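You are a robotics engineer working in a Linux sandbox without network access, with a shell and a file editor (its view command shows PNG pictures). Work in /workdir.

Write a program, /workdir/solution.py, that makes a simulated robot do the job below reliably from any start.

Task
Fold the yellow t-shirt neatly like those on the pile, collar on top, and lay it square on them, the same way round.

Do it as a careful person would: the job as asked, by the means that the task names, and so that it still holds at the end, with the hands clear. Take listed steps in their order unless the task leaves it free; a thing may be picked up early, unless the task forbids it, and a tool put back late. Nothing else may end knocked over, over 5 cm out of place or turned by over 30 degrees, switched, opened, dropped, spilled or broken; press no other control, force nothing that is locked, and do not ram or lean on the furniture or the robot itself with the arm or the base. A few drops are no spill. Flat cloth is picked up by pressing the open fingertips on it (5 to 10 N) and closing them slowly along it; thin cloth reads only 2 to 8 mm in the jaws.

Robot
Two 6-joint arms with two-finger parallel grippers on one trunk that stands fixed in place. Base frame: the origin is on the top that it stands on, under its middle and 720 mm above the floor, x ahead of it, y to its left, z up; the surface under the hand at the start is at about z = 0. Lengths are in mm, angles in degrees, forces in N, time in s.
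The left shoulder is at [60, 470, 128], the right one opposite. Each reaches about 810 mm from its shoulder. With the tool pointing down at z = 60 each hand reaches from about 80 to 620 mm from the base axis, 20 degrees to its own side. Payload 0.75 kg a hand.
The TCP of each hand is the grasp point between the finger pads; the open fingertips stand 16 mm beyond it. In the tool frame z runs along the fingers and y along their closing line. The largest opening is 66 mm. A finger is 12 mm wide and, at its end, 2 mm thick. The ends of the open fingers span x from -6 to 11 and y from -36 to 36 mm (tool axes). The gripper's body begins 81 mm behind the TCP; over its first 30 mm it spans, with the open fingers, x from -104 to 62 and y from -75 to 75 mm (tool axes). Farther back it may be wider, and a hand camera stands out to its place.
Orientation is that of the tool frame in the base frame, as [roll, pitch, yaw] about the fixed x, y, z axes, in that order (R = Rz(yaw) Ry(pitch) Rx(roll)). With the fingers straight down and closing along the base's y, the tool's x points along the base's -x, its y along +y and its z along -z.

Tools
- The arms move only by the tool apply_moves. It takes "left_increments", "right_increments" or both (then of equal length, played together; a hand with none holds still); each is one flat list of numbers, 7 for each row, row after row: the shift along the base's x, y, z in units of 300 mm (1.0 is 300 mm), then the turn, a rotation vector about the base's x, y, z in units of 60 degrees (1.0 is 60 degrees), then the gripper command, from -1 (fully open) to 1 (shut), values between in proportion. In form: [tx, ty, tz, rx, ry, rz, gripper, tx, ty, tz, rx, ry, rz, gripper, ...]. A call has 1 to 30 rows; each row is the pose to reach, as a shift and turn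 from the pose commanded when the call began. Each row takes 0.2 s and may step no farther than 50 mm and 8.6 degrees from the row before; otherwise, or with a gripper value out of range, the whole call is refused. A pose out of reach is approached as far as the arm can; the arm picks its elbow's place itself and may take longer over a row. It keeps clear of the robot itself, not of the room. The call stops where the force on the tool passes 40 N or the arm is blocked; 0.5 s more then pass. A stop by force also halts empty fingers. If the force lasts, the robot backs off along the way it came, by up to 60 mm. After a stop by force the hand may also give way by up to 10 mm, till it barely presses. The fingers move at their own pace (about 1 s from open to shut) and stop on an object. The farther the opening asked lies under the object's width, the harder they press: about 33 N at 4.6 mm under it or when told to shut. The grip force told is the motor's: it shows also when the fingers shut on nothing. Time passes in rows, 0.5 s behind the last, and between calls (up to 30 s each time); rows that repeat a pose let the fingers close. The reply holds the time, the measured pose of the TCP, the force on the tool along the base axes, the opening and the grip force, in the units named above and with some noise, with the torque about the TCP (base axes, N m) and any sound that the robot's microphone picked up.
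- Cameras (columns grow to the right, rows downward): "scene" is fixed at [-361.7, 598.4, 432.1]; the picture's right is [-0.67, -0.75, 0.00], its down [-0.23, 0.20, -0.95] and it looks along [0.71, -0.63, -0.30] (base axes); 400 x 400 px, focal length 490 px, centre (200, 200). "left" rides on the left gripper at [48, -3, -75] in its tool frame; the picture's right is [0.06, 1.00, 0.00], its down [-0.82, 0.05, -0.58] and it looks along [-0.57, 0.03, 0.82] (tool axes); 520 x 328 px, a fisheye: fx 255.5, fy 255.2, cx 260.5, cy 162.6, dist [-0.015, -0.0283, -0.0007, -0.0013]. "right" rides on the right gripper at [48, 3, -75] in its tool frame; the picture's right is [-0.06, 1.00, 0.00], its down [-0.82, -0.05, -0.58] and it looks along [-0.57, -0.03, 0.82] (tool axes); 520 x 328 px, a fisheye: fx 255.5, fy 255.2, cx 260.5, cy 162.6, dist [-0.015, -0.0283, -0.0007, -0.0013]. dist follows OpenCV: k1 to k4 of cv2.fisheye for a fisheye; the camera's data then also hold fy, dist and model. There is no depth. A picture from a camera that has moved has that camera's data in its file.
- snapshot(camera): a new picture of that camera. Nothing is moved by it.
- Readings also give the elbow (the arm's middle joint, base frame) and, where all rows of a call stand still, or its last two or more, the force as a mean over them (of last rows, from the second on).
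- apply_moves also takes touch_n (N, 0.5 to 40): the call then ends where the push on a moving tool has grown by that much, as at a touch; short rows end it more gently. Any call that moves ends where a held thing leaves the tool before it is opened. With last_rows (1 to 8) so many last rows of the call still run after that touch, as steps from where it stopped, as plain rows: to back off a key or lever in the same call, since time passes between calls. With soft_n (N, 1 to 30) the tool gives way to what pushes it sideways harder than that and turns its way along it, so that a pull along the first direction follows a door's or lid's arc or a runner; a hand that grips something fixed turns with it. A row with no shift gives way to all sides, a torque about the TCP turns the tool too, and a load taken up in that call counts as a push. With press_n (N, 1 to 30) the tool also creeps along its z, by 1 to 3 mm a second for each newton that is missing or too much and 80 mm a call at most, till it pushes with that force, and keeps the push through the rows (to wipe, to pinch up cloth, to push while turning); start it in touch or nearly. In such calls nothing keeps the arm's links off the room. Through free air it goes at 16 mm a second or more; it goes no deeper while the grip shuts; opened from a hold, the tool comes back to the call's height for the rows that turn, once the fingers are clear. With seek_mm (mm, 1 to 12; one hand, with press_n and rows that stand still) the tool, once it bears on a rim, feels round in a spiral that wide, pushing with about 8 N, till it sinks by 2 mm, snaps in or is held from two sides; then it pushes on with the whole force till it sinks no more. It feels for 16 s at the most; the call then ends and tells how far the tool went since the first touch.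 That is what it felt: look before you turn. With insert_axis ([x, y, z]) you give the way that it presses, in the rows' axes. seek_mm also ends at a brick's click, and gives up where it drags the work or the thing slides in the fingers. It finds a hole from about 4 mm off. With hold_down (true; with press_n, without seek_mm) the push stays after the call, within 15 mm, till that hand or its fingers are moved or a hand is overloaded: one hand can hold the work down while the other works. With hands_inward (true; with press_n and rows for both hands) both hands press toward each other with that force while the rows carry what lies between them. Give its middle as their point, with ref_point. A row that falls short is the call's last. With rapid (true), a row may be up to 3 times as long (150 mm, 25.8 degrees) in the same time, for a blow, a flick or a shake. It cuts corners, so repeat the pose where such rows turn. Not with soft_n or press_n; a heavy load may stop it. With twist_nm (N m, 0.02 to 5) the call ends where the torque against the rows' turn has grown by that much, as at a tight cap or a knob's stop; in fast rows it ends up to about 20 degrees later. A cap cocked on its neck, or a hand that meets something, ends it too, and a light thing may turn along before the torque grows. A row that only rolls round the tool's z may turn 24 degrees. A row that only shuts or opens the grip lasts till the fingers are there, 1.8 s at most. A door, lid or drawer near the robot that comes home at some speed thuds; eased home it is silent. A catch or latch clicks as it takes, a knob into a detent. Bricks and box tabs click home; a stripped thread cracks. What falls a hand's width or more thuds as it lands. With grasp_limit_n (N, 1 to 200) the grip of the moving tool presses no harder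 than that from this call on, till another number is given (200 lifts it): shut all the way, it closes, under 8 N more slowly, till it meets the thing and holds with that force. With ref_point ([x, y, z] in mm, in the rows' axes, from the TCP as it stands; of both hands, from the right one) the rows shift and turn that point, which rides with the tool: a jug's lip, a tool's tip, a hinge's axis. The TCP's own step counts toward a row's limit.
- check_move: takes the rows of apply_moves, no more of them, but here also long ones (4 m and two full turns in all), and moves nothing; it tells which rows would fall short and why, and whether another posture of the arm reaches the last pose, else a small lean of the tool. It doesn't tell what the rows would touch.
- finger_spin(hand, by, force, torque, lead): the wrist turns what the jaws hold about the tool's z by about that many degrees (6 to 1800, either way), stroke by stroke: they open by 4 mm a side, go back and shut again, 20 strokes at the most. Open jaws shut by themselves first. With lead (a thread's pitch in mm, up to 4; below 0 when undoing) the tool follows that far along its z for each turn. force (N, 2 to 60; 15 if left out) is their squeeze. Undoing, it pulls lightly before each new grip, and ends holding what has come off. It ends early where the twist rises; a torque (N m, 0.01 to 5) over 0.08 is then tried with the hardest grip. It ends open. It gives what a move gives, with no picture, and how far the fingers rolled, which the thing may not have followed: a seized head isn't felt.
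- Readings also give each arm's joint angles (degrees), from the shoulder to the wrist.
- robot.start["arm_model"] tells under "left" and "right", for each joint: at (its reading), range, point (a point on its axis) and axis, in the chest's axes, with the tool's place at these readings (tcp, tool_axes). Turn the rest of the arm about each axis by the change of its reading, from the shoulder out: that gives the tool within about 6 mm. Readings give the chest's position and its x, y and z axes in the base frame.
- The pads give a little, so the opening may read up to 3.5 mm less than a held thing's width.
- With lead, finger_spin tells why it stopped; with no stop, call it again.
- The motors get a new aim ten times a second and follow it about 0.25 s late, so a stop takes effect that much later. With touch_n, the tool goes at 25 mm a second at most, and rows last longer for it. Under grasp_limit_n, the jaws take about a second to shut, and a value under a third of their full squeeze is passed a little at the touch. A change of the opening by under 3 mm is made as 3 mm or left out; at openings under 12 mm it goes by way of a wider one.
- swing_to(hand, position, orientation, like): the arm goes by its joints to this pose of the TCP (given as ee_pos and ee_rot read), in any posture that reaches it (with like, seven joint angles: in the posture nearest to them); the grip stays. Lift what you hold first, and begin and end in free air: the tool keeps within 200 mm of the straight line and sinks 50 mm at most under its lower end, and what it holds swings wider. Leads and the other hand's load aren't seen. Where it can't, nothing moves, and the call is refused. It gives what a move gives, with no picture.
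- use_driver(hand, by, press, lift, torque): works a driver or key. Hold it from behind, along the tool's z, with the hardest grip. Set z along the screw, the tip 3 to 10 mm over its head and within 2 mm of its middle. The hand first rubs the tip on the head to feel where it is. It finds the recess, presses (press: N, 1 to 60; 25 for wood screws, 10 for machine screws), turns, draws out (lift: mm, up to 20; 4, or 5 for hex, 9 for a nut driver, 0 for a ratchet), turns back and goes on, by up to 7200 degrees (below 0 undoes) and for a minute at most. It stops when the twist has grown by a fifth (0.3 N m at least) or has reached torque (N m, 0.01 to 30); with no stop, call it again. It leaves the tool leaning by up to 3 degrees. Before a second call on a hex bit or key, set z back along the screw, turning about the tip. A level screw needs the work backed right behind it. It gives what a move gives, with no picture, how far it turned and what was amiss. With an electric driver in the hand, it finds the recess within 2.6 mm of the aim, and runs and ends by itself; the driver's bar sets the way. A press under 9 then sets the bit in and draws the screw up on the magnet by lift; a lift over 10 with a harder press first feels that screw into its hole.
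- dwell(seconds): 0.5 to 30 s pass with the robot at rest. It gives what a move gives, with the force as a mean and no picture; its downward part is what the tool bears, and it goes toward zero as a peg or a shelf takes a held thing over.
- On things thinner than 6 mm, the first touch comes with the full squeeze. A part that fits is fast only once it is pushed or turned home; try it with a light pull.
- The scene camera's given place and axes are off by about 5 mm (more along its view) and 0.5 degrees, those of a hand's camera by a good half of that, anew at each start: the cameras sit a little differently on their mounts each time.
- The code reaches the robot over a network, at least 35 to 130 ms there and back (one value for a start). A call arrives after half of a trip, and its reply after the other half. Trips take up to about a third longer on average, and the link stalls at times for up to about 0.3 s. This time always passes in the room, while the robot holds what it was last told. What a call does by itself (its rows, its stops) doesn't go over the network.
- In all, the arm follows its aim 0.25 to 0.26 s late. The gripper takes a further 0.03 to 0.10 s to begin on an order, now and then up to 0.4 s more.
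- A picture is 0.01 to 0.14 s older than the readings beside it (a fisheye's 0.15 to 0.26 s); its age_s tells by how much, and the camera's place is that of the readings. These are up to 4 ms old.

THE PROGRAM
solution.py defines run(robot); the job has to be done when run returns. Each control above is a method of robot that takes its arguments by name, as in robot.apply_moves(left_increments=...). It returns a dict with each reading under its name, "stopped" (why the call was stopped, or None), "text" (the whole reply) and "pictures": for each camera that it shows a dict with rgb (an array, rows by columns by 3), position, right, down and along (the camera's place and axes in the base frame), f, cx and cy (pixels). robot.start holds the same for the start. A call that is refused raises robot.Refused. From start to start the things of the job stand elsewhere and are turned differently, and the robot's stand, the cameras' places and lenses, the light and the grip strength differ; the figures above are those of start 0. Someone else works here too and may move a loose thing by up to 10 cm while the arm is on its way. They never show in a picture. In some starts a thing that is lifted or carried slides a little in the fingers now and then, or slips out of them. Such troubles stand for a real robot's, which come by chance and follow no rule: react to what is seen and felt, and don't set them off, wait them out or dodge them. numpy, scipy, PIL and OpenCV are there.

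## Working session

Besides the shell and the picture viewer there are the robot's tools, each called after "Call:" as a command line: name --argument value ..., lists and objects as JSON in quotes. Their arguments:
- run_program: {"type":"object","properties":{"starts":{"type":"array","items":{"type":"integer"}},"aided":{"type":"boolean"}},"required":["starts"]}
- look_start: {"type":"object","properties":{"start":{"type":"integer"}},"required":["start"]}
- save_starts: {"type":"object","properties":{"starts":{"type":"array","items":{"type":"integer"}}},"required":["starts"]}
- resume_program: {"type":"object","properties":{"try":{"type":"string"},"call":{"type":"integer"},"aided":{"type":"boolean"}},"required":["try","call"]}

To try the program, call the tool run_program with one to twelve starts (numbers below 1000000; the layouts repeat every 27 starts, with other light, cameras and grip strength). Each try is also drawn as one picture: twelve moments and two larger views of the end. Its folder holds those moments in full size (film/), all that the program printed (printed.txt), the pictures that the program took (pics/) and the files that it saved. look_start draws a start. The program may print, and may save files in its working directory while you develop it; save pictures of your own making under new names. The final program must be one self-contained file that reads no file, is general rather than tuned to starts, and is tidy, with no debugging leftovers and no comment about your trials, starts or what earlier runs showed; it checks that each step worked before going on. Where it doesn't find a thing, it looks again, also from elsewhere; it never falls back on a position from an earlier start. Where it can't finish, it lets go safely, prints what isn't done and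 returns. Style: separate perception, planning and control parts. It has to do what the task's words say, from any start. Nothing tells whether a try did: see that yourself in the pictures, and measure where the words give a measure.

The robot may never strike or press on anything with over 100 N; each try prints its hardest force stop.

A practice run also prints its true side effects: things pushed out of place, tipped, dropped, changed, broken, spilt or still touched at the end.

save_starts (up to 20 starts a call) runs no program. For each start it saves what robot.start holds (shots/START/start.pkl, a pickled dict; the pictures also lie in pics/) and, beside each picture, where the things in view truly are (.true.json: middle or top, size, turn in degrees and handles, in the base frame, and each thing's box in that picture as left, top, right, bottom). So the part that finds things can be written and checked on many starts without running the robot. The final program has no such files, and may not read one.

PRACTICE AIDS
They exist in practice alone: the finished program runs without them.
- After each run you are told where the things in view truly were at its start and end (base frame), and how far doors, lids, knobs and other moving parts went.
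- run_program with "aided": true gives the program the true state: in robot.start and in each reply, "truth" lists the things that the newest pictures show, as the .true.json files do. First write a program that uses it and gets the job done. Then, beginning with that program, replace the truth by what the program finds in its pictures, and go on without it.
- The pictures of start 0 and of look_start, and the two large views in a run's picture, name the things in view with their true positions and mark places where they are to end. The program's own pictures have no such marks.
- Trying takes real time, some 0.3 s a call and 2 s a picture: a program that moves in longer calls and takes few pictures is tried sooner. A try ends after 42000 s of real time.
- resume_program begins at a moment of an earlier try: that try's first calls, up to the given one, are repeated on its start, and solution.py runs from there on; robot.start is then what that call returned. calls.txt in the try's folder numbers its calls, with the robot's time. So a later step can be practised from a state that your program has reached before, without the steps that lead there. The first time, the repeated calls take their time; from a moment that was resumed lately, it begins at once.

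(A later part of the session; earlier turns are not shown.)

View /workdir/pics/a.png

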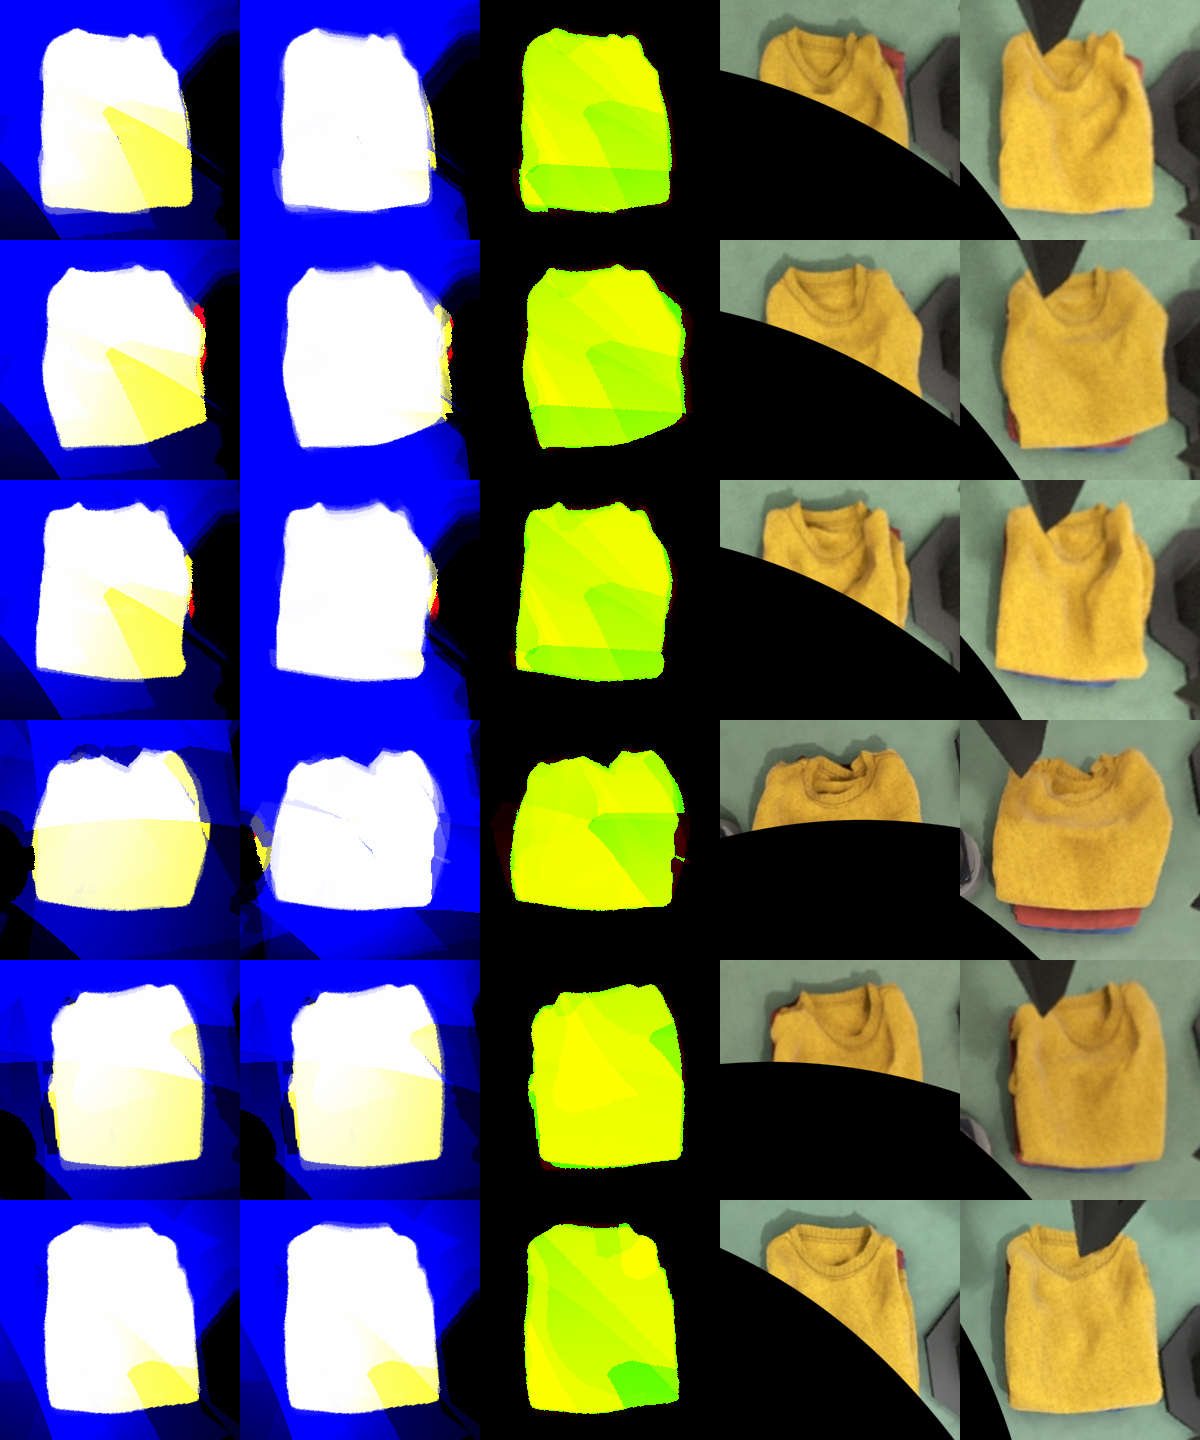

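```bash
cd /workdir; ls; wc -l src/*.py; cat src/f_job.py
```

```text
cache
dev
locks
pics
runs
shots
solution.py
src
src_019
src_020
src_024
src_025
src_026
src_027
src_028
src_031
src_032
src_032b
src_B
start0
   193 src/a_geometry.py
   445 src/b_perception.py
   207 src/c_shape.py
   398 src/d_planning.py
   202 src/e_control.py
   271 src/f_job.py
    90 src/z_a.py
    21 src/z_p.py
    24 src/z_q.py
    16 src/z_r.py
  1867 total

# ---------------------------------------------------------------------------
# The job
# ---------------------------------------------------------------------------

STEP_LIMIT, ROUND_STEPS = 44, 12
# The strip is made a little wider at its hem, so that a pinch at the folded shirt's side gets both halves.
TAPER = 1.5
# The half with the collar is made this much longer than the pile, and is carried this far below the collar.
OVERLAP, BELOW_COLLAR = 12.0, 73.0
# The strip bulges by this much once it is folded in half; its first side rolls this far over the line aimed at.
BULGE, OVERROLL = 8.0, 10.0
TRAILS = {"left": 470.0, "right": 170.0}


class Job:
    """Looks at the shirt, checks the last step, and has the hands do the next."""

    def __init__(self, robot):
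        self.room = Room()
        self.hands = Hands(robot, self.room)
        self.stage = self.survey
        self.reference = self.placement = None
        self.shapes, self.held, self.misses = [], [], []
        self.lays = self.tries = 0
        self.steps_left, self.leeway, self.flaw = STEP_LIMIT, 1.0, None

    def enter(self, stage):
        self.stage, self.tries = stage, 0

    def require(self, condition, trouble):
        """Begin anew with spreading the shirt unless the condition holds."""
        if not condition:
            self.enter(self.spread)
            raise Setback(trouble)

    # Looking

    def survey(self):
        self.hands.bend_elbows()
        views = self.hands.views(LOOK + LOOK_AGAIN + SURVEY)
        calibrate(self.hands.arms, views)
        self.reference = table_texture(views)
        self.room.walls = find_walls(views)
        self.room.pile, self.room.pile_top = find_pile(views)
        self.placement = choose_placement(self.room, self.room.pile.width - BULGE)
        self.enter(self.spread)

    def views(self, stations):
        views = self.hands.views(stations)
        for view in views:
            register(view, self.reference)
        return views

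    def outline(self, views, thickness):
        """The shirt's outline, on the table or on the pile."""
        outline = Outline(views, thickness)
        bed = float(self.room.surface(outline.centre))
        return Outline(views, bed + thickness) if bed else outline

    def look(self, thickness, stations=LOOK):
        """See where the pile and the shirt lie now; where the shirt is not all seen, look from elsewhere too."""
        views = self.views(stations)
        pile = follow_pile(views, self.room.pile, self.room.pile_top) or self.room.pile
        moved, self.room.pile = length(pile.centre - self.room.pile.centre) > 20.0, pile
        if moved:
            self.placement = choose_placement(self.room, pile.width - BULGE)
        try:
            outline = self.outline(views, thickness)
            if outline.poorly_seen < 0.02:
                return outline
        except Setback:
            pass
        return self.outline(views + self.views(LOOK_AGAIN), thickness)

    # Moving the cloth

    def attempt(self, action, outline, options):
        """Carry out the first of the options, pairs of grips and ways, that the hands can reach.

        Returns where the hands have let go.
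        """
        for grips, ways in options:
            spots = np.array([grip.point for grip in grips.values()])
            if sum(length(spots[:, None] - miss).min(1).max() < 25.0 for miss in self.misses) >= 2:
                continue
            try:
                plan = self.hands.planner.carry(grips, ways)
            except Unreachable:
                continue
            print(action)
            self.misses.append(spots)
            self.hands.carry(plan, outline)
            self.misses.clear()
            return {hand: way[-1].point for hand, way in ways.items()}
        self.misses.clear()
        raise Unreachable("the hands cannot reach the shirt as it lies")

    def drag(self, outline, corners):
        """Hang the shirt from one corner and trail it out on the table.

        From where the left hand cannot get at it well, the right hand only fetches it to the middle.
        """
        aside = length(outline.centre - SHOULDER["right"][:2]) < 400.0 and not self.room.surface(outline.centre)
        ends = self.attempt("Trailing the shirt from a corner", outline, (
            ({hand: grip}, {hand: dragging(self.room, grip, grip.inward + 180.0 + swerve, more, TRAILS[hand])})
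            for hand in (HANDS[::-1] if aside else HANDS) for grip in map(outline.grip, corners)
            for swerve in (0.0, -45.0, 45.0, -90.0, 90.0) for more in (0.0, 360.0, -360.0)))
        self.held, self.lays = [] if "right" in ends else [ends["left"]], 0

    def lay_by_ends(self, outline, corners):
        """Hold the shirt by two corners, the left hand's first, and lay it out away from the robot."""
        grips = dict(zip(HANDS, map(outline.grip, corners)))
        gap = min(length(grips["left"].point - grips["right"].point) + 10.0, SLEEVE_GAP)
        pile_side = max(self.room.pile.place([side * self.room.pile.width / 2, self.room.pile.length / 2])[1]
                        for side in (1, -1))
        middle = np.array([min(self.room.wall_distance(np.array([300.0, 0.0])) + 225.0, 590.0),
                           np.clip(pile_side + 185.0, 70.0, 130.0)])
        ends = {hand: middle + [0.0, SIDE[hand] * gap / 2] for hand in HANDS}
        closings = {hand: -15.0 * SIDE[hand] for hand in HANDS}
        self.attempt("Laying it out by two corners", outline, (
            (grips, laying(self.room, grips, ends, 0.0, SLEEVE_HANG, drag, closings)) for drag in (90.0, 40.0, 0.0)))
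        self.held = list(ends.values())

    def lay_by_hem(self, outline, hem):
        """Hold the shirt by its hem corners and lay it in its place, the other side up unless it was just laid so."""
        frame, turning = self.placement.frame, bool(self.held)
        sides = {hand: -SIDE[hand] if turning else SIDE[hand] for hand in HANDS}
        grips = {hand: outline.edge_grip(Corner(hem.corners[side], hem.axis + side * 45.0), hem.axis + side * 45.0,
                                         hem.axis) for hand, side in sides.items()}
        gap = length(swept(grips["left"]) - swept(grips["right"])) + hem.slack + 2.0
        ends = {hand: frame.place([SIDE[hand] * gap / 2, HEM[1] + 25.0]) for hand in HANDS}
        self.attempt("Laying it out by its hem", outline, (
            (grips, laying(self.room, grips, ends, frame.heading + 180.0, HEM_HANG - 10.0, drag, None, float(turning)))
            for drag in (70.0, 45.0, 20.0, -10.0)))
        self.held = []

    def fold_side(self, outline, frame, fold, sleeve, hem):
        """Roll a side over the fold line: the left hand takes the sleeve, the right one the hem."""
        side, along = round(unit(fold[0])[0]), frame.local(outline.points)[:, 1]
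        toward = frame.heading + 90.0 * side
        sleeves = [outline.edge_grip(outline.outermost(toward + 180.0, along > 60.0), toward, toward)]
        hems = [outline.edge_grip(outline.outermost(toward + 135.0 * side, along < 0.0),
                                  frame.heading + side * 45.0, toward)]
        hems += [outline.edge_grip(outline.outermost(toward + 180.0, np.abs(along - level) < 6.0), toward, toward)
                 for level in np.maximum(HEM[1], along.min() - 10.0) + np.array([35.0, 55.0, 75.0])]
        options = [{hand: grip for hand, grip in zip(HANDS, pair) if grip}
                   for pair in itertools.product(sleeves if sleeve else [None], hems if hem else [None])]
        self.attempt("Folding in a side", outline, (
            (grips, {hand: folding(grip, frame, fold) for hand, grip in grips.items()}) for grips in options))

    def fold_half(self, outline, strip):
        """Take the strip by its shoulders and lay them on its hem."""
        grips = {hand: outline.shoulder_grip(strip, SIDE[hand]) for hand in HANDS}
        ways = {hand: halving(grip, strip, self.room.pile.length + OVERLAP) for hand, grip in grips.items()}
        self.attempt("Folding it in half", outline, [(grips, ways)])

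    def lay_on_pile(self, outline, packet):
        """Take the folded shirt by both sides, and lay it on the pile."""
        grips = {hand: outline.side_grip(packet, -SIDE[hand], BELOW_COLLAR + 10.0 * len(self.misses)) for hand in HANDS}
        self.attempt("Laying it on the pile", outline, (
            ({hand: grips[hand]._replace(skew=skew) for hand in HANDS}, stacking(self.room, grips, packet, dodge, comb))
            for skew in (10.0, 30.0, 90.0) for dodge in (0.0, 15.0, 30.0, 45.0, 55.0) for comb in (COMB, 0.0)))

    # The stages

    def spread(self):
        """Take the next step toward a shirt that lies flat and face down in its place."""
        outline = self.look(3.0)
        shape = self.placement.fitted(outline)
        frame = shape.frame
        if shape.misfit(outline) > SHIRT_FITS or abs(wrap(frame.heading - self.placement.frame.heading)) > 12.0:
            hem = self.lays < 6 and (spread_hem(outline) or trailing_hem(outline, self.held))
            pair = self.lays < 3 and far_pair(outline, self.held)
        elif neckline_strength(outline.views, "yellow", frame.place([0.0, COLLAR[1]]), frame.heading, 3.0) > FRONT_SEAM:
            # Face up: drawn out by its far side, the shirt comes to lie so that it can be turned over.
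            hem, pair = None, [outline.outermost(frame.heading - turn) for turn in (75.0, 135.0)]
            self.lays = 0
        elif shape.roughness(outline) > 1.0 + 0.2 * self.tries:
            # Hung from its sleeves, the shirt falls smooth again.
            hem, pair = None, [outline.outermost(frame.heading + turn) for turn in (-75.0, 75.0)]
            self.lays, self.tries = 0, self.tries + 1
        else:
            self.shapes, self.held = [shape], []
            self.enter(self.fold_sides)
            with contextlib.suppress(Unreachable):
                return self.fold_sides(outline)
            # Where a side is out of reach, the shirt is laid in its place once more.
            self.enter(self.spread)
            hem, pair = spread_hem(outline), None
        self.lays += 1
        for lay, corners in [(self.lay_by_hem, hem), (self.lay_by_ends, pair)]:
            if corners:
                with contextlib.suppress(Unreachable):
                    return lay(outline, corners)

        def awkwardness(corner):
            return (corner.angle + 0.8 * abs(wrap(outward("left", outline.centre) - corner.inward))
                    + 200.0 * any(length(corner.point - point) < 100.0 for point in self.held))

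        return self.drag(outline, sorted(outline.corners(), key=awkwardness))

    def fold_sides(self, outline=None):
        """Fold in the far side and then the near one, until nothing stands out."""
        outline = outline or self.look(6.0)
        shape = min((shape.fitted(outline) for shape in self.shapes), key=lambda shape: shape.misfit(outline))
        self.shapes, points = [shape], shape.frame.local(outline.points)
        half = (self.room.pile.width - BULGE) / 2
        near = np.clip(2 * half - shape.folds[0][1], half - 18.0, half + 18.0) if shape.folds else half
        for index, fold in enumerate([(TAPER, half + OVERROLL), (180.0 - TAPER, near)]):
            outside = points[beyond_fold(points, *fold)[0][:, 0] > 25.0, 1]
            sleeve, hem = (outside > 0.0).any(), (outside < -100.0).any()
            if sleeve or hem:
                self.tries += 1
                self.require(self.tries <= 5, "the sides do not stay folded")
                if index == len(shape.folds):
                    self.shapes.append(shape.folded_along(fold))
                return self.fold_side(outline, shape.frame, fold, sleeve, hem)
        self.enter(self.halve)
        self.halve(outline)

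    def halve(self, outline=None):
        outline = outline or self.look(8.0)
        strip = outline.long_box(self.shapes[0].frame.heading)
        self.require(strip.length > 380.0 and strip.width < self.room.pile.width + 45.0,
                     "the folded sides do not make a straight strip")
        self.fold_half(outline, strip)
        self.enter(self.stack)

    def stack(self):
        """Carry a neatly folded shirt to the pile; the job is done once it is seen to lie neatly there."""
        outline = self.look(14.0, LOOK + self.hands.stations_over(self.room.pile))
        arrived = bool(self.room.surface(outline.centre))
        toward = self.room.pile.heading if arrived else self.shapes[0].frame.heading + 180.0
        packet = Packet(outline, toward, self.room.pile)
        self.flaw = packet.fold_flaw(self.leeway) or (packet.place_flaw if arrived else packet.loft_flaw)(self.leeway)
        if self.flaw and self.steps_left > ROUND_STEPS:
            print("Starting again:", self.flaw)
            self.leeway = min(self.leeway + 0.08, 1.24)
            self.enter(self.spread)
            self.drag(outline, [outline.outermost(packet.box.heading + turn) for turn in (0.0, 45.0, -45.0)])
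        elif arrived:
            print(f"It measures {packet.box.width:.0f} by {packet.box.length:.0f} mm,",
                  f"and its edges lie within {packet.offset():.0f} mm of the pile's")
            self.hands.travel({})
            self.enter(None)
        else:
            self.lay_on_pile(outline, packet.box)

    def step(self):
        """Run the present stage. After a setback the hands let go, so that the next step starts with a new look."""
        self.steps_left -= 1
        try:
            return self.stage()
        except (Setback, self.hands.robot.Refused) as trouble:
            print("Setback:", trouble)
            if isinstance(trouble, Unreachable):
                self.enter(self.spread)
        self.hands.let_go()


def run(robot):
    job = Job(robot)
    while job.stage and job.steps_left:
        job.step()
    if job.stage:
        print("Not done: the yellow t-shirt has not been folded and laid on the pile.")
    elif job.flaw:
        print("Not done: the yellow t-shirt is on the pile, but", job.flaw + ".")
    else:
        print("The yellow t-shirt lies neatly folded on the pile.")
```

```bash
cd /workdir; cat src/d_planning.py
```

```text
# ---------------------------------------------------------------------------
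# Planning: free space and the hands' paths
# ---------------------------------------------------------------------------

# Balls that cover a hand: place from the fingertips in tool axes, and radius.
HAND_BALLS = np.array([
    [0, -36, -4, 8], [0, 36, -4, 8], [0, -42, -55, 18], [0, 42, -55, 18],
    [0, -52, -112, 26], [0, 0, -112, 28], [0, 52, -112, 26], [45, 0, -100, 22],
    [-76, 0, -130, 32], [-35, 0, -140, 32], [0, 0, -165, 36], [0, 0, -215, 36]], float)
BALL_RADII = np.r_[HAND_BALLS[:, 3], [30.0] * 4]
FINGER_BALLS = 4
ROBOT_MARGINS = np.r_[[10.0] * 2, [15.0] * 10, [26.0] * 4]
BALL_TRAVEL = np.outer(np.sign(HAND_BALLS[:, 1]) * (np.arange(len(HAND_BALLS)) < FINGER_BALLS), [0.0, 0.5, 0.0])
ELBOW_RADIUS, HAND_GAP = 55.0, 30.0
HOVER, PILE_MARGIN = 45.0, 30.0

# A waypoint: the turn counts from the pinch, the pace is in mm a row, and a rest ends a leg.
# `flipped` tells how far the pinched cloth is turned over; `lean` tips the tool.
# The fingers let go with the last waypoint's `opening`.
Way = namedtuple("Way", "point height turn pace rest flipped lean opening",
                 defaults=(0.0, 40.0, False, 0.0, (0.0, 0.0), PINCH_OPENING))
Stance = namedtuple("Stance", "cost closing yaw tilt")
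Path = namedtuple("Path", "tips tools")
Carry = namedtuple("Carry", "grips paths paces rests opening")


def balls(links, opening=FULL_OPENING):
    places = HAND_BALLS[:, :3] + np.multiply.outer(opening - FULL_OPENING, BALL_TRAVEL)
    hand = links.tip[..., None, :] + places @ np.swapaxes(links.tool, -1, -2)
    share = np.array([0.15, 0.3, 0.45, 0.6])[:, None]
    forearm = links.wrist[..., None, :] * (1 - share) + links.elbow[..., None, :] * share
    return np.concatenate([hand, forearm], -2)


def gap_between(first, second, opening=FULL_OPENING):
    """The free distance between two arms' hands and forearms."""
    distances = length(balls(first, opening)[..., :, None, :] - balls(second, opening)[..., None, :, :])
    return (distances - BALL_RADII[:, None] - BALL_RADII).min((-1, -2))


def swept(grip):
    return grip.point + grip.sweep * unit(grip.closing)


def cant(grip):
    """How far the hand tips so that its inner finger stands as much higher as the cloth is thick."""
    return np.degrees(grip.thickness / grip.opening)


def pinching_tool(grip, stance):
    lean = np.asarray(stance.tilt)[..., None] * unit(stance.yaw) + cant(grip) * unit(stance.closing)
    return tool_axes(stance.yaw, lean)


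def view_pose(hand, tip, lean, spin):
    toward = outward(hand, tip)
    return np.array(tip, float), tool_axes(toward + SIDE[hand] * spin, lean * unit(toward))


class Room:
    """What the hands keep clear of: the table, the walls and the pile."""

    def __init__(self):
        self.walls = unit(np.array([-90.0, 90.0])), np.full(2, LEAST_SIDE_ROOM)
        self.pile, self.pile_top = None, 0.0

    def wall_distance(self, xy):
        normals, distances = self.walls
        return (distances - xy @ normals.T).min(-1)

    def surface(self, xy, margin=0.0):
        if self.pile is None:
            return np.zeros(np.shape(xy)[:-1])
        return self.pile_top * (self.pile.distance(xy) < margin)

    def clearance(self, links, opening=FULL_OPENING):
        """The least free distance round an arm; only the fingers may touch down."""
        centres = balls(links, opening)
        xy, z = centres[..., :2], centres[..., 2]
        free = self.wall_distance(xy) - 10.0 - BALL_RADII
        above = z - self.surface(xy, BALL_RADII) - BALL_RADII
        elbow = self.wall_distance(links.elbow[..., :2]) - ELBOW_RADIUS
        return np.min([free.min(-1), above[..., FINGER_BALLS:].min(-1), elbow], 0)


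class Planner:
    """Chooses how the hands stand to pinch the cloth and how they lean as they carry it."""

    LEANS = np.arange(-45.0, 101.0, 5.0)

    def __init__(self, arms, room):
        self.arms, self.room = arms, room

    def links(self, hand, tips, tools):
        return self.arms[hand].links(self.arms[hand].joints(tips, tools))

    def clearance(self, hand, joints, opening=FULL_OPENING):
        """The least free distance round an arm. The robot keeps off its own body by the joints as they are read."""
        body = robot_distance(balls(forward(hand, joints), opening)) - BALL_RADII - ROBOT_MARGINS
        return np.minimum(body.min(-1), self.room.clearance(self.arms[hand].links(joints), opening))

    def feasible(self, hand, tips, tools, opening=FULL_OPENING):
        joints = self.arms[hand].joints(tips, tools)
        return (joint_margin(joints) > 0) & (self.clearance(hand, joints, opening) > 0)

    def stances(self, hand, grip, floor):
        """The stances in which the hand can pinch, best first."""
        skew, flip, tilt = (grid.ravel() for grid in np.meshgrid(
            np.arange(-90.0, 90.0, 10.0), [0.0, 180.0], np.arange(-42.0, 43.0, 7.0)))
        yaw = grip.closing - 90.0 + skew + flip
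        tools = pinching_tool(grip, Stance(0.0, grip.closing + skew, yaw, tilt))
        usable = np.all([self.feasible(hand, at_height(grip.point, floor + z), tools) for z in (0.0, HOVER)], 0)
        usable &= np.abs(skew) <= grip.skew
        cost = (np.abs(skew) + np.maximum(np.abs(skew) - 45.0, 0.0) + 0.5 * np.abs(tilt) + tilt ** 2 / 300.0
                + 7.0 * (1.0 - unit(yaw - grip.inward)[:, 0]))
        order = np.flatnonzero(usable)[np.argsort(cost[usable])]
        return [Stance(cost[i], grip.closing + skew[i], yaw[i], tilt[i]) for i in order]

    def path(self, hand, grip, stance, samples, openings, other_arm=None):
        """The path through the samples that leans the tool as little as the arm and the other arm allow, or None."""
        tips = samples[:, :3].copy()
        tips[0, :2] = grip.point + grip.sweep * unit(stance.closing)
        yaws = stance.yaw + samples[:, 3] + samples[:, 4] * wrap(2 * (grip.over - stance.closing))
        travelled = np.r_[0.0, np.cumsum(length(np.diff(tips, axis=0)))]
        kept = (np.clip(1.0 - travelled / 300.0, float(grip.steady), 1.0)[:, None] * stance.tilt * unit(yaws)
                + cant(grip) * unit(stance.closing + samples[:, 3]) + samples[:, 5:])
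        radial = unit(outward(hand, tips))
        tools = tool_axes(yaws[:, None], kept[:, None] + self.LEANS[:, None] * radial[:, None])
        cost = np.where(self.feasible(hand, tips[:, None], tools, openings[:, None]), np.abs(self.LEANS), np.inf)
        if other_arm:
            gap = gap_between(self.links(hand, tips[:, None], tools), Links(*(part[:, None] for part in other_arm)),
                              openings[:, None])
            cost += np.maximum(HAND_GAP + 6.0 - gap, 0.0) ** 2
        change = np.abs(self.LEANS[:, None] - self.LEANS)
        change = np.where(change <= 10.0, change ** 2, np.inf)
        total, choices = np.where(self.LEANS == 0.0, 0.0, np.inf), []
        for row in cost[1:]:
            choices.append((total + change).argmin(1))
            total = (total + change).min(1) + row
        if not np.isfinite(total.min()):
            return None
        steps = [total.argmin()]
        for choice in reversed(choices):
            steps.append(choice[steps[-1]])
        leans = self.LEANS[steps[::-1]]
        leans = np.where(leans < 0.0, leans, ndimage.maximum_filter1d(leans, 3))
        leans = ndimage.uniform_filter1d(leans, 3)
        leans[0] = 0.0
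        path = Path(tips, tool_axes(yaws, kept + leans[:, None] * radial))
        joints = self.arms[hand].joints(*path)
        return path if np.abs(np.diff(joints, axis=0)).max() < 30.0 and joint_margin(joints).min() > -3.0 else None

    def carry(self, grips, ways):
        """Plan pinching as `grips` tell and going along `ways`; the last leg is that of the opened hands."""
        floors = {hand: float(self.room.surface(grip.point, PILE_MARGIN)) + grip.thickness / 2
                  for hand, grip in grips.items()}
        marks = {hand: np.array([[*swept(grip), floors[hand], 0.0, 0.0, 0.0, 0.0]]
                                + [[*way.point, way.height, way.turn, way.flipped, *way.lean] for way in ways[hand]])
                 for hand, grip in grips.items()}
        stretches = np.max([length(np.diff(mark, axis=0) * [1, 1, 1, 3, 200, 3, 3]) for mark in marks.values()], 0)
        counts = np.ceil(stretches / 20.0 + 1e-6).astype(int)
        stops = np.r_[0, np.cumsum(counts)]
        samples = {hand: np.stack([np.interp(np.arange(stops[-1] + 1), stops, column) for column in mark.T], -1)
                   for hand, mark in marks.items()}
        lead = next(iter(ways.values()))
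        paces = np.repeat([way.pace for way in lead], counts)
        rests = [0] + [stop for stop, way in zip(stops[1:], lead) if way.rest]
        openings = np.where(np.arange(stops[-1] + 1) < rests[-2], 12.0, lead[-1].opening)

        @functools.lru_cache(None)
        def alone(hand, stance):
            return self.path(hand, grips[hand], stance, samples[hand], openings)

        def pinch_poses(hand, stance):
            tips, tools = alone(hand, stance)
            return Path(np.array([at_height(grips[hand].point, floors[hand]), tips[0]]), tools[[0, 0]])

        def together(choice):
            paths = {hand: alone(hand, stance) for hand, stance in choice.items()}
            for other, hand in itertools.permutations(grips, 2):
                if not self.apart(paths, openings):
                    paths[hand] = self.path(hand, grips[hand], choice[hand], samples[hand], openings,
                                            self.links(other, *paths[other])) or paths[hand]
            return paths if self.apart(paths, openings) else None

        stances = [[(hand, stance) for stance in self.stances(hand, grips[hand], floors[hand])[:60]] for hand in grips]
        choices = sorted(itertools.product(*stances), key=lambda choice: sum(stance.cost for _, stance in choice))
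        possible = (dict(choice) for choice in choices if all(alone(*entry) for entry in choice)
                    and self.apart({entry[0]: pinch_poses(*entry) for entry in choice}, np.array([FULL_OPENING, 12.0])))
        best, least = None, np.inf
        for choice in itertools.islice(possible, 40):
            cost = sum(stance.cost for stance in choice.values())
            if cost >= least:
                break
            paths = together(choice)
            if paths:
                leans = np.degrees(np.arccos([min(-path.tools[rests[-2], 2, 2], 1.0) for path in paths.values()]))
                cost += np.sum(np.maximum(leans - 45.0, 0.0))
                if cost < least:
                    best, least = Carry(grips, paths, paces, rests, lead[-1].opening), cost
        if best is None:
            raise Unreachable("the hands cannot reach that far")
        return best

    def apart(self, paths, opening=FULL_OPENING):
        links = [self.links(hand, *path) for hand, path in paths.items()]
        return len(links) < 2 or gap_between(*links, opening).min() > HAND_GAP

    def parked(self, hand):
        return self.arms[hand].joints(*view_pose(hand, (340, 380 * SIDE[hand], 280), 15, 90))

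    def leg(self, starts, ends):
        """How crowded a straight joint move of both arms is, and its paths, with the hands' spins timed best."""
        share = np.linspace(0.0, 1.0, 31)[:, None]
        timings = [np.hstack([share] * 5 + [spin])
                   for spin in (share, np.minimum(2 * share, 1.0), np.maximum(2 * share - 1, 0.0))]
        options = [[starts[hand] + timing * (ends[hand] - starts[hand]) for timing in timings] for hand in HANDS]

        def crowding(pair):
            links = [self.arms[hand].links(joints) for hand, joints in zip(HANDS, pair)]
            spare = [gap_between(*links) - HAND_GAP, *map(self.clearance, HANDS, pair)]
            return (np.minimum(spare, 0.0) ** 2).sum()

        best = min(itertools.product(*options), key=crowding)
        return crowding(best), best

    def route(self, starts, ends):
        """Joint paths of both arms through free air: at once, one after the other, or with one parked between."""
        detours = [[]] + [[{**starts, hand: ends[hand]}] for hand in HANDS] \
            + [[{**pose, hand: self.parked(hand)} for pose in (starts, ends)] for hand in HANDS]
        routes = []
        for stops in detours:
            legs = [self.leg(*pair) for pair in zip([starts] + stops, stops + [ends])]
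            routes.append((sum(crowding for crowding, _ in legs), [paths for _, paths in legs]))
            if routes[-1][0] < 50.0:
                break
        return dict(zip(HANDS, np.concatenate(min(routes, key=lambda route: route[0])[1], 1)))


# ---------------------------------------------------------------------------
# Planning: what to do with the cloth
# ---------------------------------------------------------------------------

REACH = 725.0
PINCH_DEPTH = 14.0
SLEEVE_GAP = 446.0
SLEEVE_HANG, HEM_HANG = 315.0, 410.0
SAG, DRAWN = 100.0, 105.0
LET_GO, RETREAT = 5.0, 60.0
FOLD_ROUND = 10.0
AHEAD = 7.0
RELEASE_OPENING, COMB = 30.0, 24.0


def choose_placement(room, width):
    """Where the flat shirt is to lie so that the hands reach all its folds with most to spare."""
    x, y, toward = (grid.ravel() for grid in np.meshgrid(
        np.arange(240.0, 480.0, 8.0), np.arange(-20.0, 240.0, 8.0), np.arange(85.0, 128.0, 2.5)))
    centres = np.stack([x, y], -1)
    axes = unit(np.stack([toward - 90.0, toward], -1))

    def place(*points):
        return centres[:, None] + np.array(points) @ axes

    def reach(hand, *points):
        return REACH - length(place(*points) - SHOULDER[hand][:2])

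    near = np.array([-1, 1])
    hem, sleeve = HEM + PINCH_DEPTH * unit(135.0), SLEEVE + PINCH_DEPTH * unit(195.0)
    hung = hem + [0.0, HEM_HANG + 20.0]
    outline = place(*SHIRT.points[::3])
    margins = [reach("right", hem, hem * near), reach("left", sleeve),
               reach("left", [width / 2 - 12.0, hem[1]]) + 15.0, reach("right", [12.0 - width / 2, 185.0]),
               room.wall_distance(place(hem, sleeve)) - 45.0,
               room.pile.distance(outline) - 5.0, room.pile.distance(place(hem * near)) - 45.0,
               length(outline) - POST_FOOT_RADIUS - 20.0, length(place(sleeve * near)) - 125.0,
               reach("right", hung * near) - 10.0]
    best = np.hstack(margins).min(1).argmax()
    return Shape(centres[best], toward[best])


def letting_go(last, floor, comb=(0.0, 0.0)):
    """Come to rest over the end of a way, open, move on by `comb` to flatten the pinched cloth, and rise."""
    last = last._replace(height=floor + LET_GO, pace=22.0, rest=False)
    combed = last._replace(point=last.point + comb)
    return [last._replace(rest=True), combed, combed._replace(height=floor + RETREAT, pace=40.0, rest=True)]


def dragging(room, grip, escape, extra_turn, trail):
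    """Pull a corner out toward `escape`, let the shirt hang from it and draw it `trail` far over the table."""
    start = np.array([260.0, -10.0])
    toward = next((angle for angle in np.arange(50.0, 90.0, 2.0)
                   if room.wall_distance(start + trail * unit(angle)) > 110.0), 90.0)
    turn, forth = wrap(toward + 180.0 - grip.inward) + extra_turn, unit(toward)
    clear = grip.point + 80.0 * unit(escape)
    floor = float(room.surface(grip.point, PILE_MARGIN))
    return [Way(grip.point + 20.0 * unit(escape), 2 * floor + 35.0), Way(clear, 3 * floor + 100.0),
            Way(0.8 * clear + 0.2 * start, 300.0, 0.4 * turn, 45.0), Way(start, 520.0, turn, 45.0, True),
            Way(start + 60.0 * forth, 450.0, turn, 35.0), Way(start + (trail - 40.0) * forth, 60.0, turn, 45.0),
            *letting_go(Way(start + trail * forth, 0.0, turn), 0.0)]


def span(points):
    """The middle, heading and length of the line from the right hand's point to the left's."""
    across = points["left"] - points["right"]
    return points["right"] + across / 2, 90.0 + wrap(heading(across) - 90.0), length(across)


def hanging(room, grips, tops, height, closings=None, flipped=0.0, lean=np.zeros(2)):
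    """Lift the cloth with both hands until it hangs free, and bring them over `tops`.

    The hands end up tipped by `lean`, and closing along `closings` if they are given.
    """
    first, last = span({hand: swept(grip) for hand, grip in grips.items()}), span(tops)
    ways = {}
    for hand, grip in grips.items():
        turn = last[1] - first[1]
        if closings:
            turn += wrap(2 * (closings[hand] - grip.closing - turn)) / 2
        ways[hand] = [Way(swept(grip), float(room.surface(grip.point, PILE_MARGIN)) + 40.0, pace=30.0,
                          flipped=0.2 * flipped)]
        for share, lift, pace in [(0.1, 0.55, 45.0), (0.3, 0.95, 45.0), (0.57, 1.0, 45.0), (0.85, 1.0, 45.0),
                                  (1.0, 1.0, 20.0)]:
            middle, across, gap = (a + share * (b - a) for a, b in zip(first, last))
            ways[hand].append(Way(middle + SIDE[hand] * gap / 2 * unit(across), lift * height, share * turn,
                                  pace, share == 1.0, 0.5 * flipped, share * lean))
    return ways


def laying(room, grips, ends, toward, hang, drag, closings=None, flipped=0.0):
    """Let the shirt hang from both hands, and draw it out on the table along `toward` to end at `ends`."""
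    forth = unit(toward)
    ways = hanging(room, grips, {hand: end - (hang + drag - 20.0) * forth for hand, end in ends.items()},
                   hang + 25.0, closings, flipped)
    for hand, way in ways.items():
        low = Way(ends[hand] - (drag + 25.0) * forth, 40.0, way[-1].turn, flipped=flipped)
        way += [way[-1]._replace(point=way[-1].point + 45.0 * forth, height=hang - 13.0, rest=False),
                low, *letting_go(low._replace(point=ends[hand]), 0.0)]
    return ways


def lowering(first, last, forth, hang, floor):
    """Lay cloth that hangs at one waypoint down along `forth` up to another, without pulling it over its bed."""
    back = length(last.point - first.point)
    return [Way(last.point - min((1.0 - ahead) * hang, back) * forth, floor + rise * hang, last.turn, 30.0, False,
                first.flipped + ahead * (last.flipped - first.flipped),
                first.lean + ahead * np.subtract(last.lean, first.lean))
            for ahead, rise in [(0.0, 1.0), (0.3, 0.78), (0.6, 0.52), (0.85, 0.28)]]


def stacking(room, grips, packet, dodge, comb):
    """Let the folded shirt hang from its collar's end, and lay it on the pile from its folded edge on.

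    Tipped by `dodge`, the hands hold the folded edge farther out and so keep off the robot's post.
    """
    forth = unit(room.pile.heading)
    spots = {hand: packet.local(swept(grip)) for hand, grip in grips.items()}
    hang = np.mean([spot[1] for spot in spots.values()]) + packet.length / 2

    def spare(point):
        return robot_distance(at_height(point, room.pile_top)) - 22.0 - RELEASE_OPENING / 2

    aside = np.clip(spare(room.pile.place(spots["right"])), -12.0, 0.0)
    ends = {hand: room.pile.place(spot + [aside, AHEAD]) for hand, spot in spots.items()}
    ways = hanging(room, grips, {hand: end - (0.8 - dodge / 100.0) * hang * forth for hand, end in ends.items()},
                   room.pile_top + hang + 15.0, lean=-dodge * forth)
    for hand, way in ways.items():
        last = Way(ends[hand], 0.0, way[-1].turn, lean=min(20.0 - dodge, 0.0) * forth, opening=RELEASE_OPENING)
        stroke = np.clip(spare(last.point), 0.0, comb) * -unit(grips[hand].closing + last.turn)
        way += [*lowering(way[-1], last, forth, hang - 10.0, room.pile_top + 5.0),
                *letting_go(last, room.pile_top + 12.0, stroke)]
    return ways


def halving(grip, strip, size):
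    """Lift the strip by a shoulder, which draws its hem within easy reach, and lay the shoulder on the hem.

    The upper half comes out `size` long.
    """
    forth, start = -unit(strip.heading), swept(grip)
    across, along = strip.local(start)
    upper = size - (strip.length / 2 - along)
    top = Way(start - 10.0 * forth, SAG + DRAWN, pace=35.0, rest=True, flipped=0.5)
    aside = 6.0 * np.sign(across) * unit(strip.heading - 90.0)
    last = Way(start + aside + (2 * upper + FOLD_ROUND - DRAWN) * forth, 0.0, flipped=1.0)
    return [Way(top.point, 40.0, pace=30.0, flipped=0.2), top,
            *lowering(top, last, forth, upper, 10.0), *letting_go(last, 12.0, 45.0 * forth)]


def folding(grip, frame, fold):
    """A low arc that rolls the cloth over until its folded edge lies on the fold line."""
    beyond, normal = beyond_fold(frame.local(grip.point), *fold)
    start, end = swept(grip), grip.point + (2 * beyond - 4.0) * (frame.place(-normal) - frame.centre)
    top = min(37.0 + 0.28 * length(end - start), 90.0)
    arc = [(0.06, 0.55, 0.2), (0.25, 0.9, 0.45), (0.5, 1.0, 0.7), (0.75, 0.85, 0.9), (0.93, 0.6, 1.0)]
    return [*(Way(start + share * (end - start), rise * top, pace=32.0, flipped=flipped)
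              for share, rise, flipped in arc), *letting_go(Way(end, 0.0, flipped=1.0), 7.0)]
```

```bash
cd /workdir; cat src/e_control.py
```

```text
# ---------------------------------------------------------------------------
# Control
# ---------------------------------------------------------------------------

# Camera stations of both hands: fingertips, outward lean, spin.
LOOK = [(((420, 200, 370), 25, 160), ((420, -150, 350), 28, 160)),
        (((220, 190, 300), 15, 150), ((170, -200, 310), 15, 150)),
        (((440, 100, 360), 35, 125), ((440, -120, 370), 35, 125))]
LOOK_AGAIN = [(((330, 120, 360), 25, 160), ((330, -150, 350), 25, 160)),
              (((400, 200, 280), 0, 90), ((400, -170, 280), 0, 90)),
              (((80, 150, 220), 25, 160), ((80, -150, 230), 25, 160)),
              (((-60, 250, 220), 0, 125), ((-60, -250, 230), 0, 125))]
SURVEY = [(((420, 130, 180), 35, 90), ((420, -150, 180), 35, 90)),
          (((400, 200, 200), 0, 0), ((400, -170, 200), 0, 0)),
          (((410, 190, 250), 10, -80), ((410, -170, 250), 10, -80))]

ROW_SHIFT, ROW_TURN, CALL_ROWS = 46.0, 8.0, 30
HOLDING_WIDTH = 0.6


def tcp(links):
    return links.tip - TCP_TO_TIP * links.tool[..., 2]


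def subdivided(rows, parts):
    steps = np.arange((len(rows) - 1) * parts + 1) / parts
    return np.stack([np.interp(steps, np.arange(len(rows)), column) for column in rows.T], -1)


class Hands:
    """Moves both arms along joint paths, pinches and releases, and takes pictures."""

    def __init__(self, robot, room):
        self.robot, self.room, self.reading = robot, room, robot.start
        self.arms = {hand: Arm(hand) for hand in HANDS}
        self.planner = Planner(self.arms, room)
        self.aims = {hand: self.joints(hand) for hand in HANDS}
        self.openings = dict.fromkeys(HANDS, FULL_OPENING)
        self.adrift = set(HANDS)
        self.fingers = {}

    def joints(self, hand):
        mirror = -SIDE[hand]
        return np.delete(self.reading[hand + "_joint angles"], 2) * [mirror, 1, 1, mirror, 1, mirror]

    def tip(self, hand):
        return self.arms[hand].links(self.joints(hand)).tip

    def holding(self, hand, thickness=0.0):
        return self.reading[hand + "_grip_width"] > max(HOLDING_WIDTH, 0.6 * thickness)

    def play(self, rows):
        """Send rows of joint angles, in as many calls as they need."""
        while len(next(iter(rows.values()))):
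            increments = {}
            for hand, joints in rows.items():
                origin, links = forward(hand, self.aims[hand]), forward(hand, joints[:CALL_ROWS])
                grip = np.full(len(links.tip), 1.0 - 2.0 * self.openings[hand] / FULL_OPENING)
                increments[hand] = np.c_[(tcp(links) - tcp(origin)) / 300.0,
                                         rotation_between(origin.tool, links.tool) / 60.0, grip]
            turned = np.max([length(values[:, 3:6]) for values in increments.values()], 0) * 60.0
            count = np.argmax(np.r_[turned, 180.0] > 170.0)
            self.reading = self.robot.apply_moves(**{hand + "_increments": values[:count].ravel().tolist()
                                                     for hand, values in increments.items()})
            if self.reading["stopped"] or "out of reach" in self.reading["text"]:
                self.aims.update({hand: self.joints(hand) for hand in rows})
                self.adrift.update(rows)
                raise Setback(self.reading["stopped"] or "a hand fell short of its path")
            self.aims.update({hand: joints[count - 1] for hand, joints in rows.items()})
            rows = {hand: joints[count:] for hand, joints in rows.items()}

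    def follow(self, paths, paces=ROW_SHIFT, wait_before=0, wait_after=0):
        """Go from the present aims along joint paths of equal length."""
        paths = {hand: subdivided(np.vstack([self.aims[hand], joints]), 4) for hand, joints in paths.items()}
        paces, needs = np.repeat(paces, 4) if np.ndim(paces) else paces, []
        for hand, joints in paths.items():
            links = forward(hand, joints)
            needs += [length(np.diff(tcp(links), axis=0)) / np.minimum(paces, ROW_SHIFT),
                      length(rotation_between(links.tool[:-1], links.tool[1:])) / ROW_TURN]
        clock = np.r_[0.0, np.cumsum(np.max(needs, 0) + 1e-6)]
        ticks = np.linspace(0.0, clock[-1], int(np.ceil(clock[-1])) + 1)[1:]
        ticks = np.r_[[0.0] * wait_before, ticks, [clock[-1]] * wait_after]
        self.play({hand: np.stack([np.interp(ticks, clock, column) for column in joints.T], -1)
                   for hand, joints in paths.items()})

    def travel(self, goals, descents=None):
        """Go through free air with open hands and come to rest; a hand without a goal is parked."""
        goals = {hand: goals[hand] if hand in goals else self.planner.parked(hand) for hand in HANDS}
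        ends = {**goals, **(descents or {})}
        self.openings = dict.fromkeys(HANDS, FULL_OPENING)
        self.follow({hand: np.vstack([joints, np.linspace(goals[hand], ends[hand], 5)])
                     for hand, joints in self.planner.route(self.aims, goals).items()}, wait_after=3)

    def bend_elbows(self):
        """Get a stretched arm to bend the usual way: with the wrist at its limit it cannot bend the other."""
        for hand in HANDS:
            joints = self.aims[hand].copy()
            if joints[2] < 20.0:
                joints[2], joints[4] = max(joints[2], 11.2), 126.0
                self.follow({hand: np.linspace(joints, joints + [0, -15, 30, 0, 0, 0], 10)}, 20.0)

    def anchor(self):
        """Tell the robot the aims outright, where its own may have come to differ from them."""
        for hand in sorted(self.adrift):
            links = forward(hand, self.aims[hand])
            angles = Rotation.from_matrix(links.tool).as_euler("xyz", degrees=True)
            self.reading = self.robot.swing_to(hand=hand, position=tcp(links).tolist(), orientation=angles.tolist(),
                                               like=list(self.reading[hand + "_joint angles"]))
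        self.adrift.clear()

    def view(self, hand):
        return View(self.arms[hand], self.robot.snapshot(camera=hand)["pictures"][hand], self.joints(hand))

    def views(self, stations):
        views = []
        for station in stations:
            self.travel({hand: self.arms[hand].joints(*view_pose(hand, *pose)) for hand, pose in zip(HANDS, station)})
            views += [self.view(hand) for hand in HANDS]
        for view in views:
            self.fingers[view.arm.hand] = self.fingers.get(view.arm.hand, True) & ~view.open
        self.anchor()
        return views

    def stations_over(self, pile):
        """Camera stations from which the right hand sees the pile from above."""
        poses = [((*pile.centre + shift, 330), 0, spin) for shift, spin in [((80, 0), 90), ((-80, 60), 160)]]
        return [(LOOK[1][0], pose) for pose in poses if self.planner.feasible("right", *view_pose("right", *pose))]

    def press_depth(self, hand, point):
        """How far to aim under the cloth for a push of some 8 N: the arm is softer the farther it reaches.

        On the pile the fingers stay above the other shirts.
        """
        if self.room.surface(point[:2], PILE_MARGIN):
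            return -10.0
        return np.clip(length(point[:2] - SHOULDER[hand][:2]) / 100.0, 2.5, 7.0)

    def pinch(self, plan, outline):
        """Look closely, press the open fingertips on the cloth and shut them. Returns the corrections."""
        grips = plan.grips
        poses = {hand: (at_height(grips[hand].point, path.tips[0, 2]), path.tools[0])
                 for hand, path in plan.paths.items()}
        hovers = {hand: self.arms[hand].joints(tip + HOVER * UP, tool) for hand, (tip, tool) in poses.items()}
        self.travel({hand: joints - [0, 8, 0, 0, 0, 0] for hand, joints in hovers.items()}, hovers)
        shifts, lags, goals, depths = {}, {}, {}, {}
        for hand, (tip, _) in poses.items():
            shifts[hand] = at_height(outline.shift_in(self.view(hand), self.fingers[hand], grips[hand]), 0.0)
            lags[hand], depths[hand] = self.tip(hand) - (tip + HOVER * UP), self.press_depth(hand, tip)
            goals[hand] = tip + shifts[hand] - lags[hand] - depths[hand] * UP
        self.openings.update({hand: grip.opening for hand, grip in grips.items()})
        heights, paces = np.array([25.0, 12.0, 0.0]), np.array([25.0, 13.0, 12.0])
        for _ in range(5):
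            self.follow({hand: self.arms[hand].joints(goals[hand] + heights[:, None] * UP, tool)
                         for hand, (_, tool) in poses.items()}, paces)
            held_up = {hand: (self.tip(hand) - goals[hand] - lags[hand])[2] for hand in poses}
            if all(held_up[hand] > 0.55 * depths[hand] for hand in poses):
                break
            for hand in poses:
                goals[hand] = goals[hand] - (depths[hand] - held_up[hand]) * UP
            heights, paces = np.zeros(1), 12.0
        self.openings.update(dict.fromkeys(poses, 0.0))
        shares = np.array([[0.35], [0.7], [1.0]])[-3 if any(grip.sweep for grip in grips.values()) else -1:]
        self.play({hand: self.arms[hand].joints(goals[hand] + shares * (plan.paths[hand].tips[0] - tip), tool)
                   for hand, (tip, tool) in poses.items()})
        if len(shares) > 1:
            self.play({hand: self.aims[hand][None] for hand in poses})
        if not all(self.holding(hand, grip.thickness) for hand, grip in grips.items()):
            raise Setback("the fingers caught too little cloth")
        return shifts

    def carry(self, plan, outline):
        """Pinch the cloth, take it along the planned paths, and let go before their last leg."""
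        shifts = self.pinch(plan, outline)
        paths = {hand: leading(hand, self.arms[hand].joints(path.tips + shifts[hand], path.tools))
                 for hand, path in plan.paths.items()}
        try:
            for first, last in zip(plan.rests, plan.rests[1:]):
                releasing = last == plan.rests[-1]
                if releasing:
                    self.openings.update(dict.fromkeys(paths, plan.opening))
                self.follow({hand: joints[first + 1:last + 1] for hand, joints in paths.items()},
                            plan.paces[first:last], wait_before=int(releasing))
                if not releasing and not all(self.holding(hand) for hand in paths):
                    raise Setback("the cloth slipped out of the fingers")
        except Setback:
            self.take_back(paths)
            raise

    def take_back(self, paths):
        """Return the cloth that the hands still hold the way it came."""
        if any(self.openings[hand] == 0.0 and self.holding(hand) for hand in paths):
            reached = sum(length(joints - self.aims[hand]) for hand, joints in paths.items()).argmin()
            self.follow({hand: joints[1:reached][::-1] for hand, joints in paths.items()}, 35.0)

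    def let_go(self):
        """Open the hands and lift them clear, as far as they can move."""
        self.openings.update({hand: PINCH_OPENING for hand in HANDS if self.openings[hand] == 0.0})
        rises = {hand: np.linspace(np.zeros(6), [0.0, 8.0 * (self.tip(hand)[2] < 150.0), 0.0, 0.0, 0.0, 0.0], 5)
                 for hand in HANDS}
        with contextlib.suppress(Setback, self.robot.Refused):
            self.follow({hand: self.aims[hand] - rises[hand] for hand in HANDS}, wait_before=1)
```

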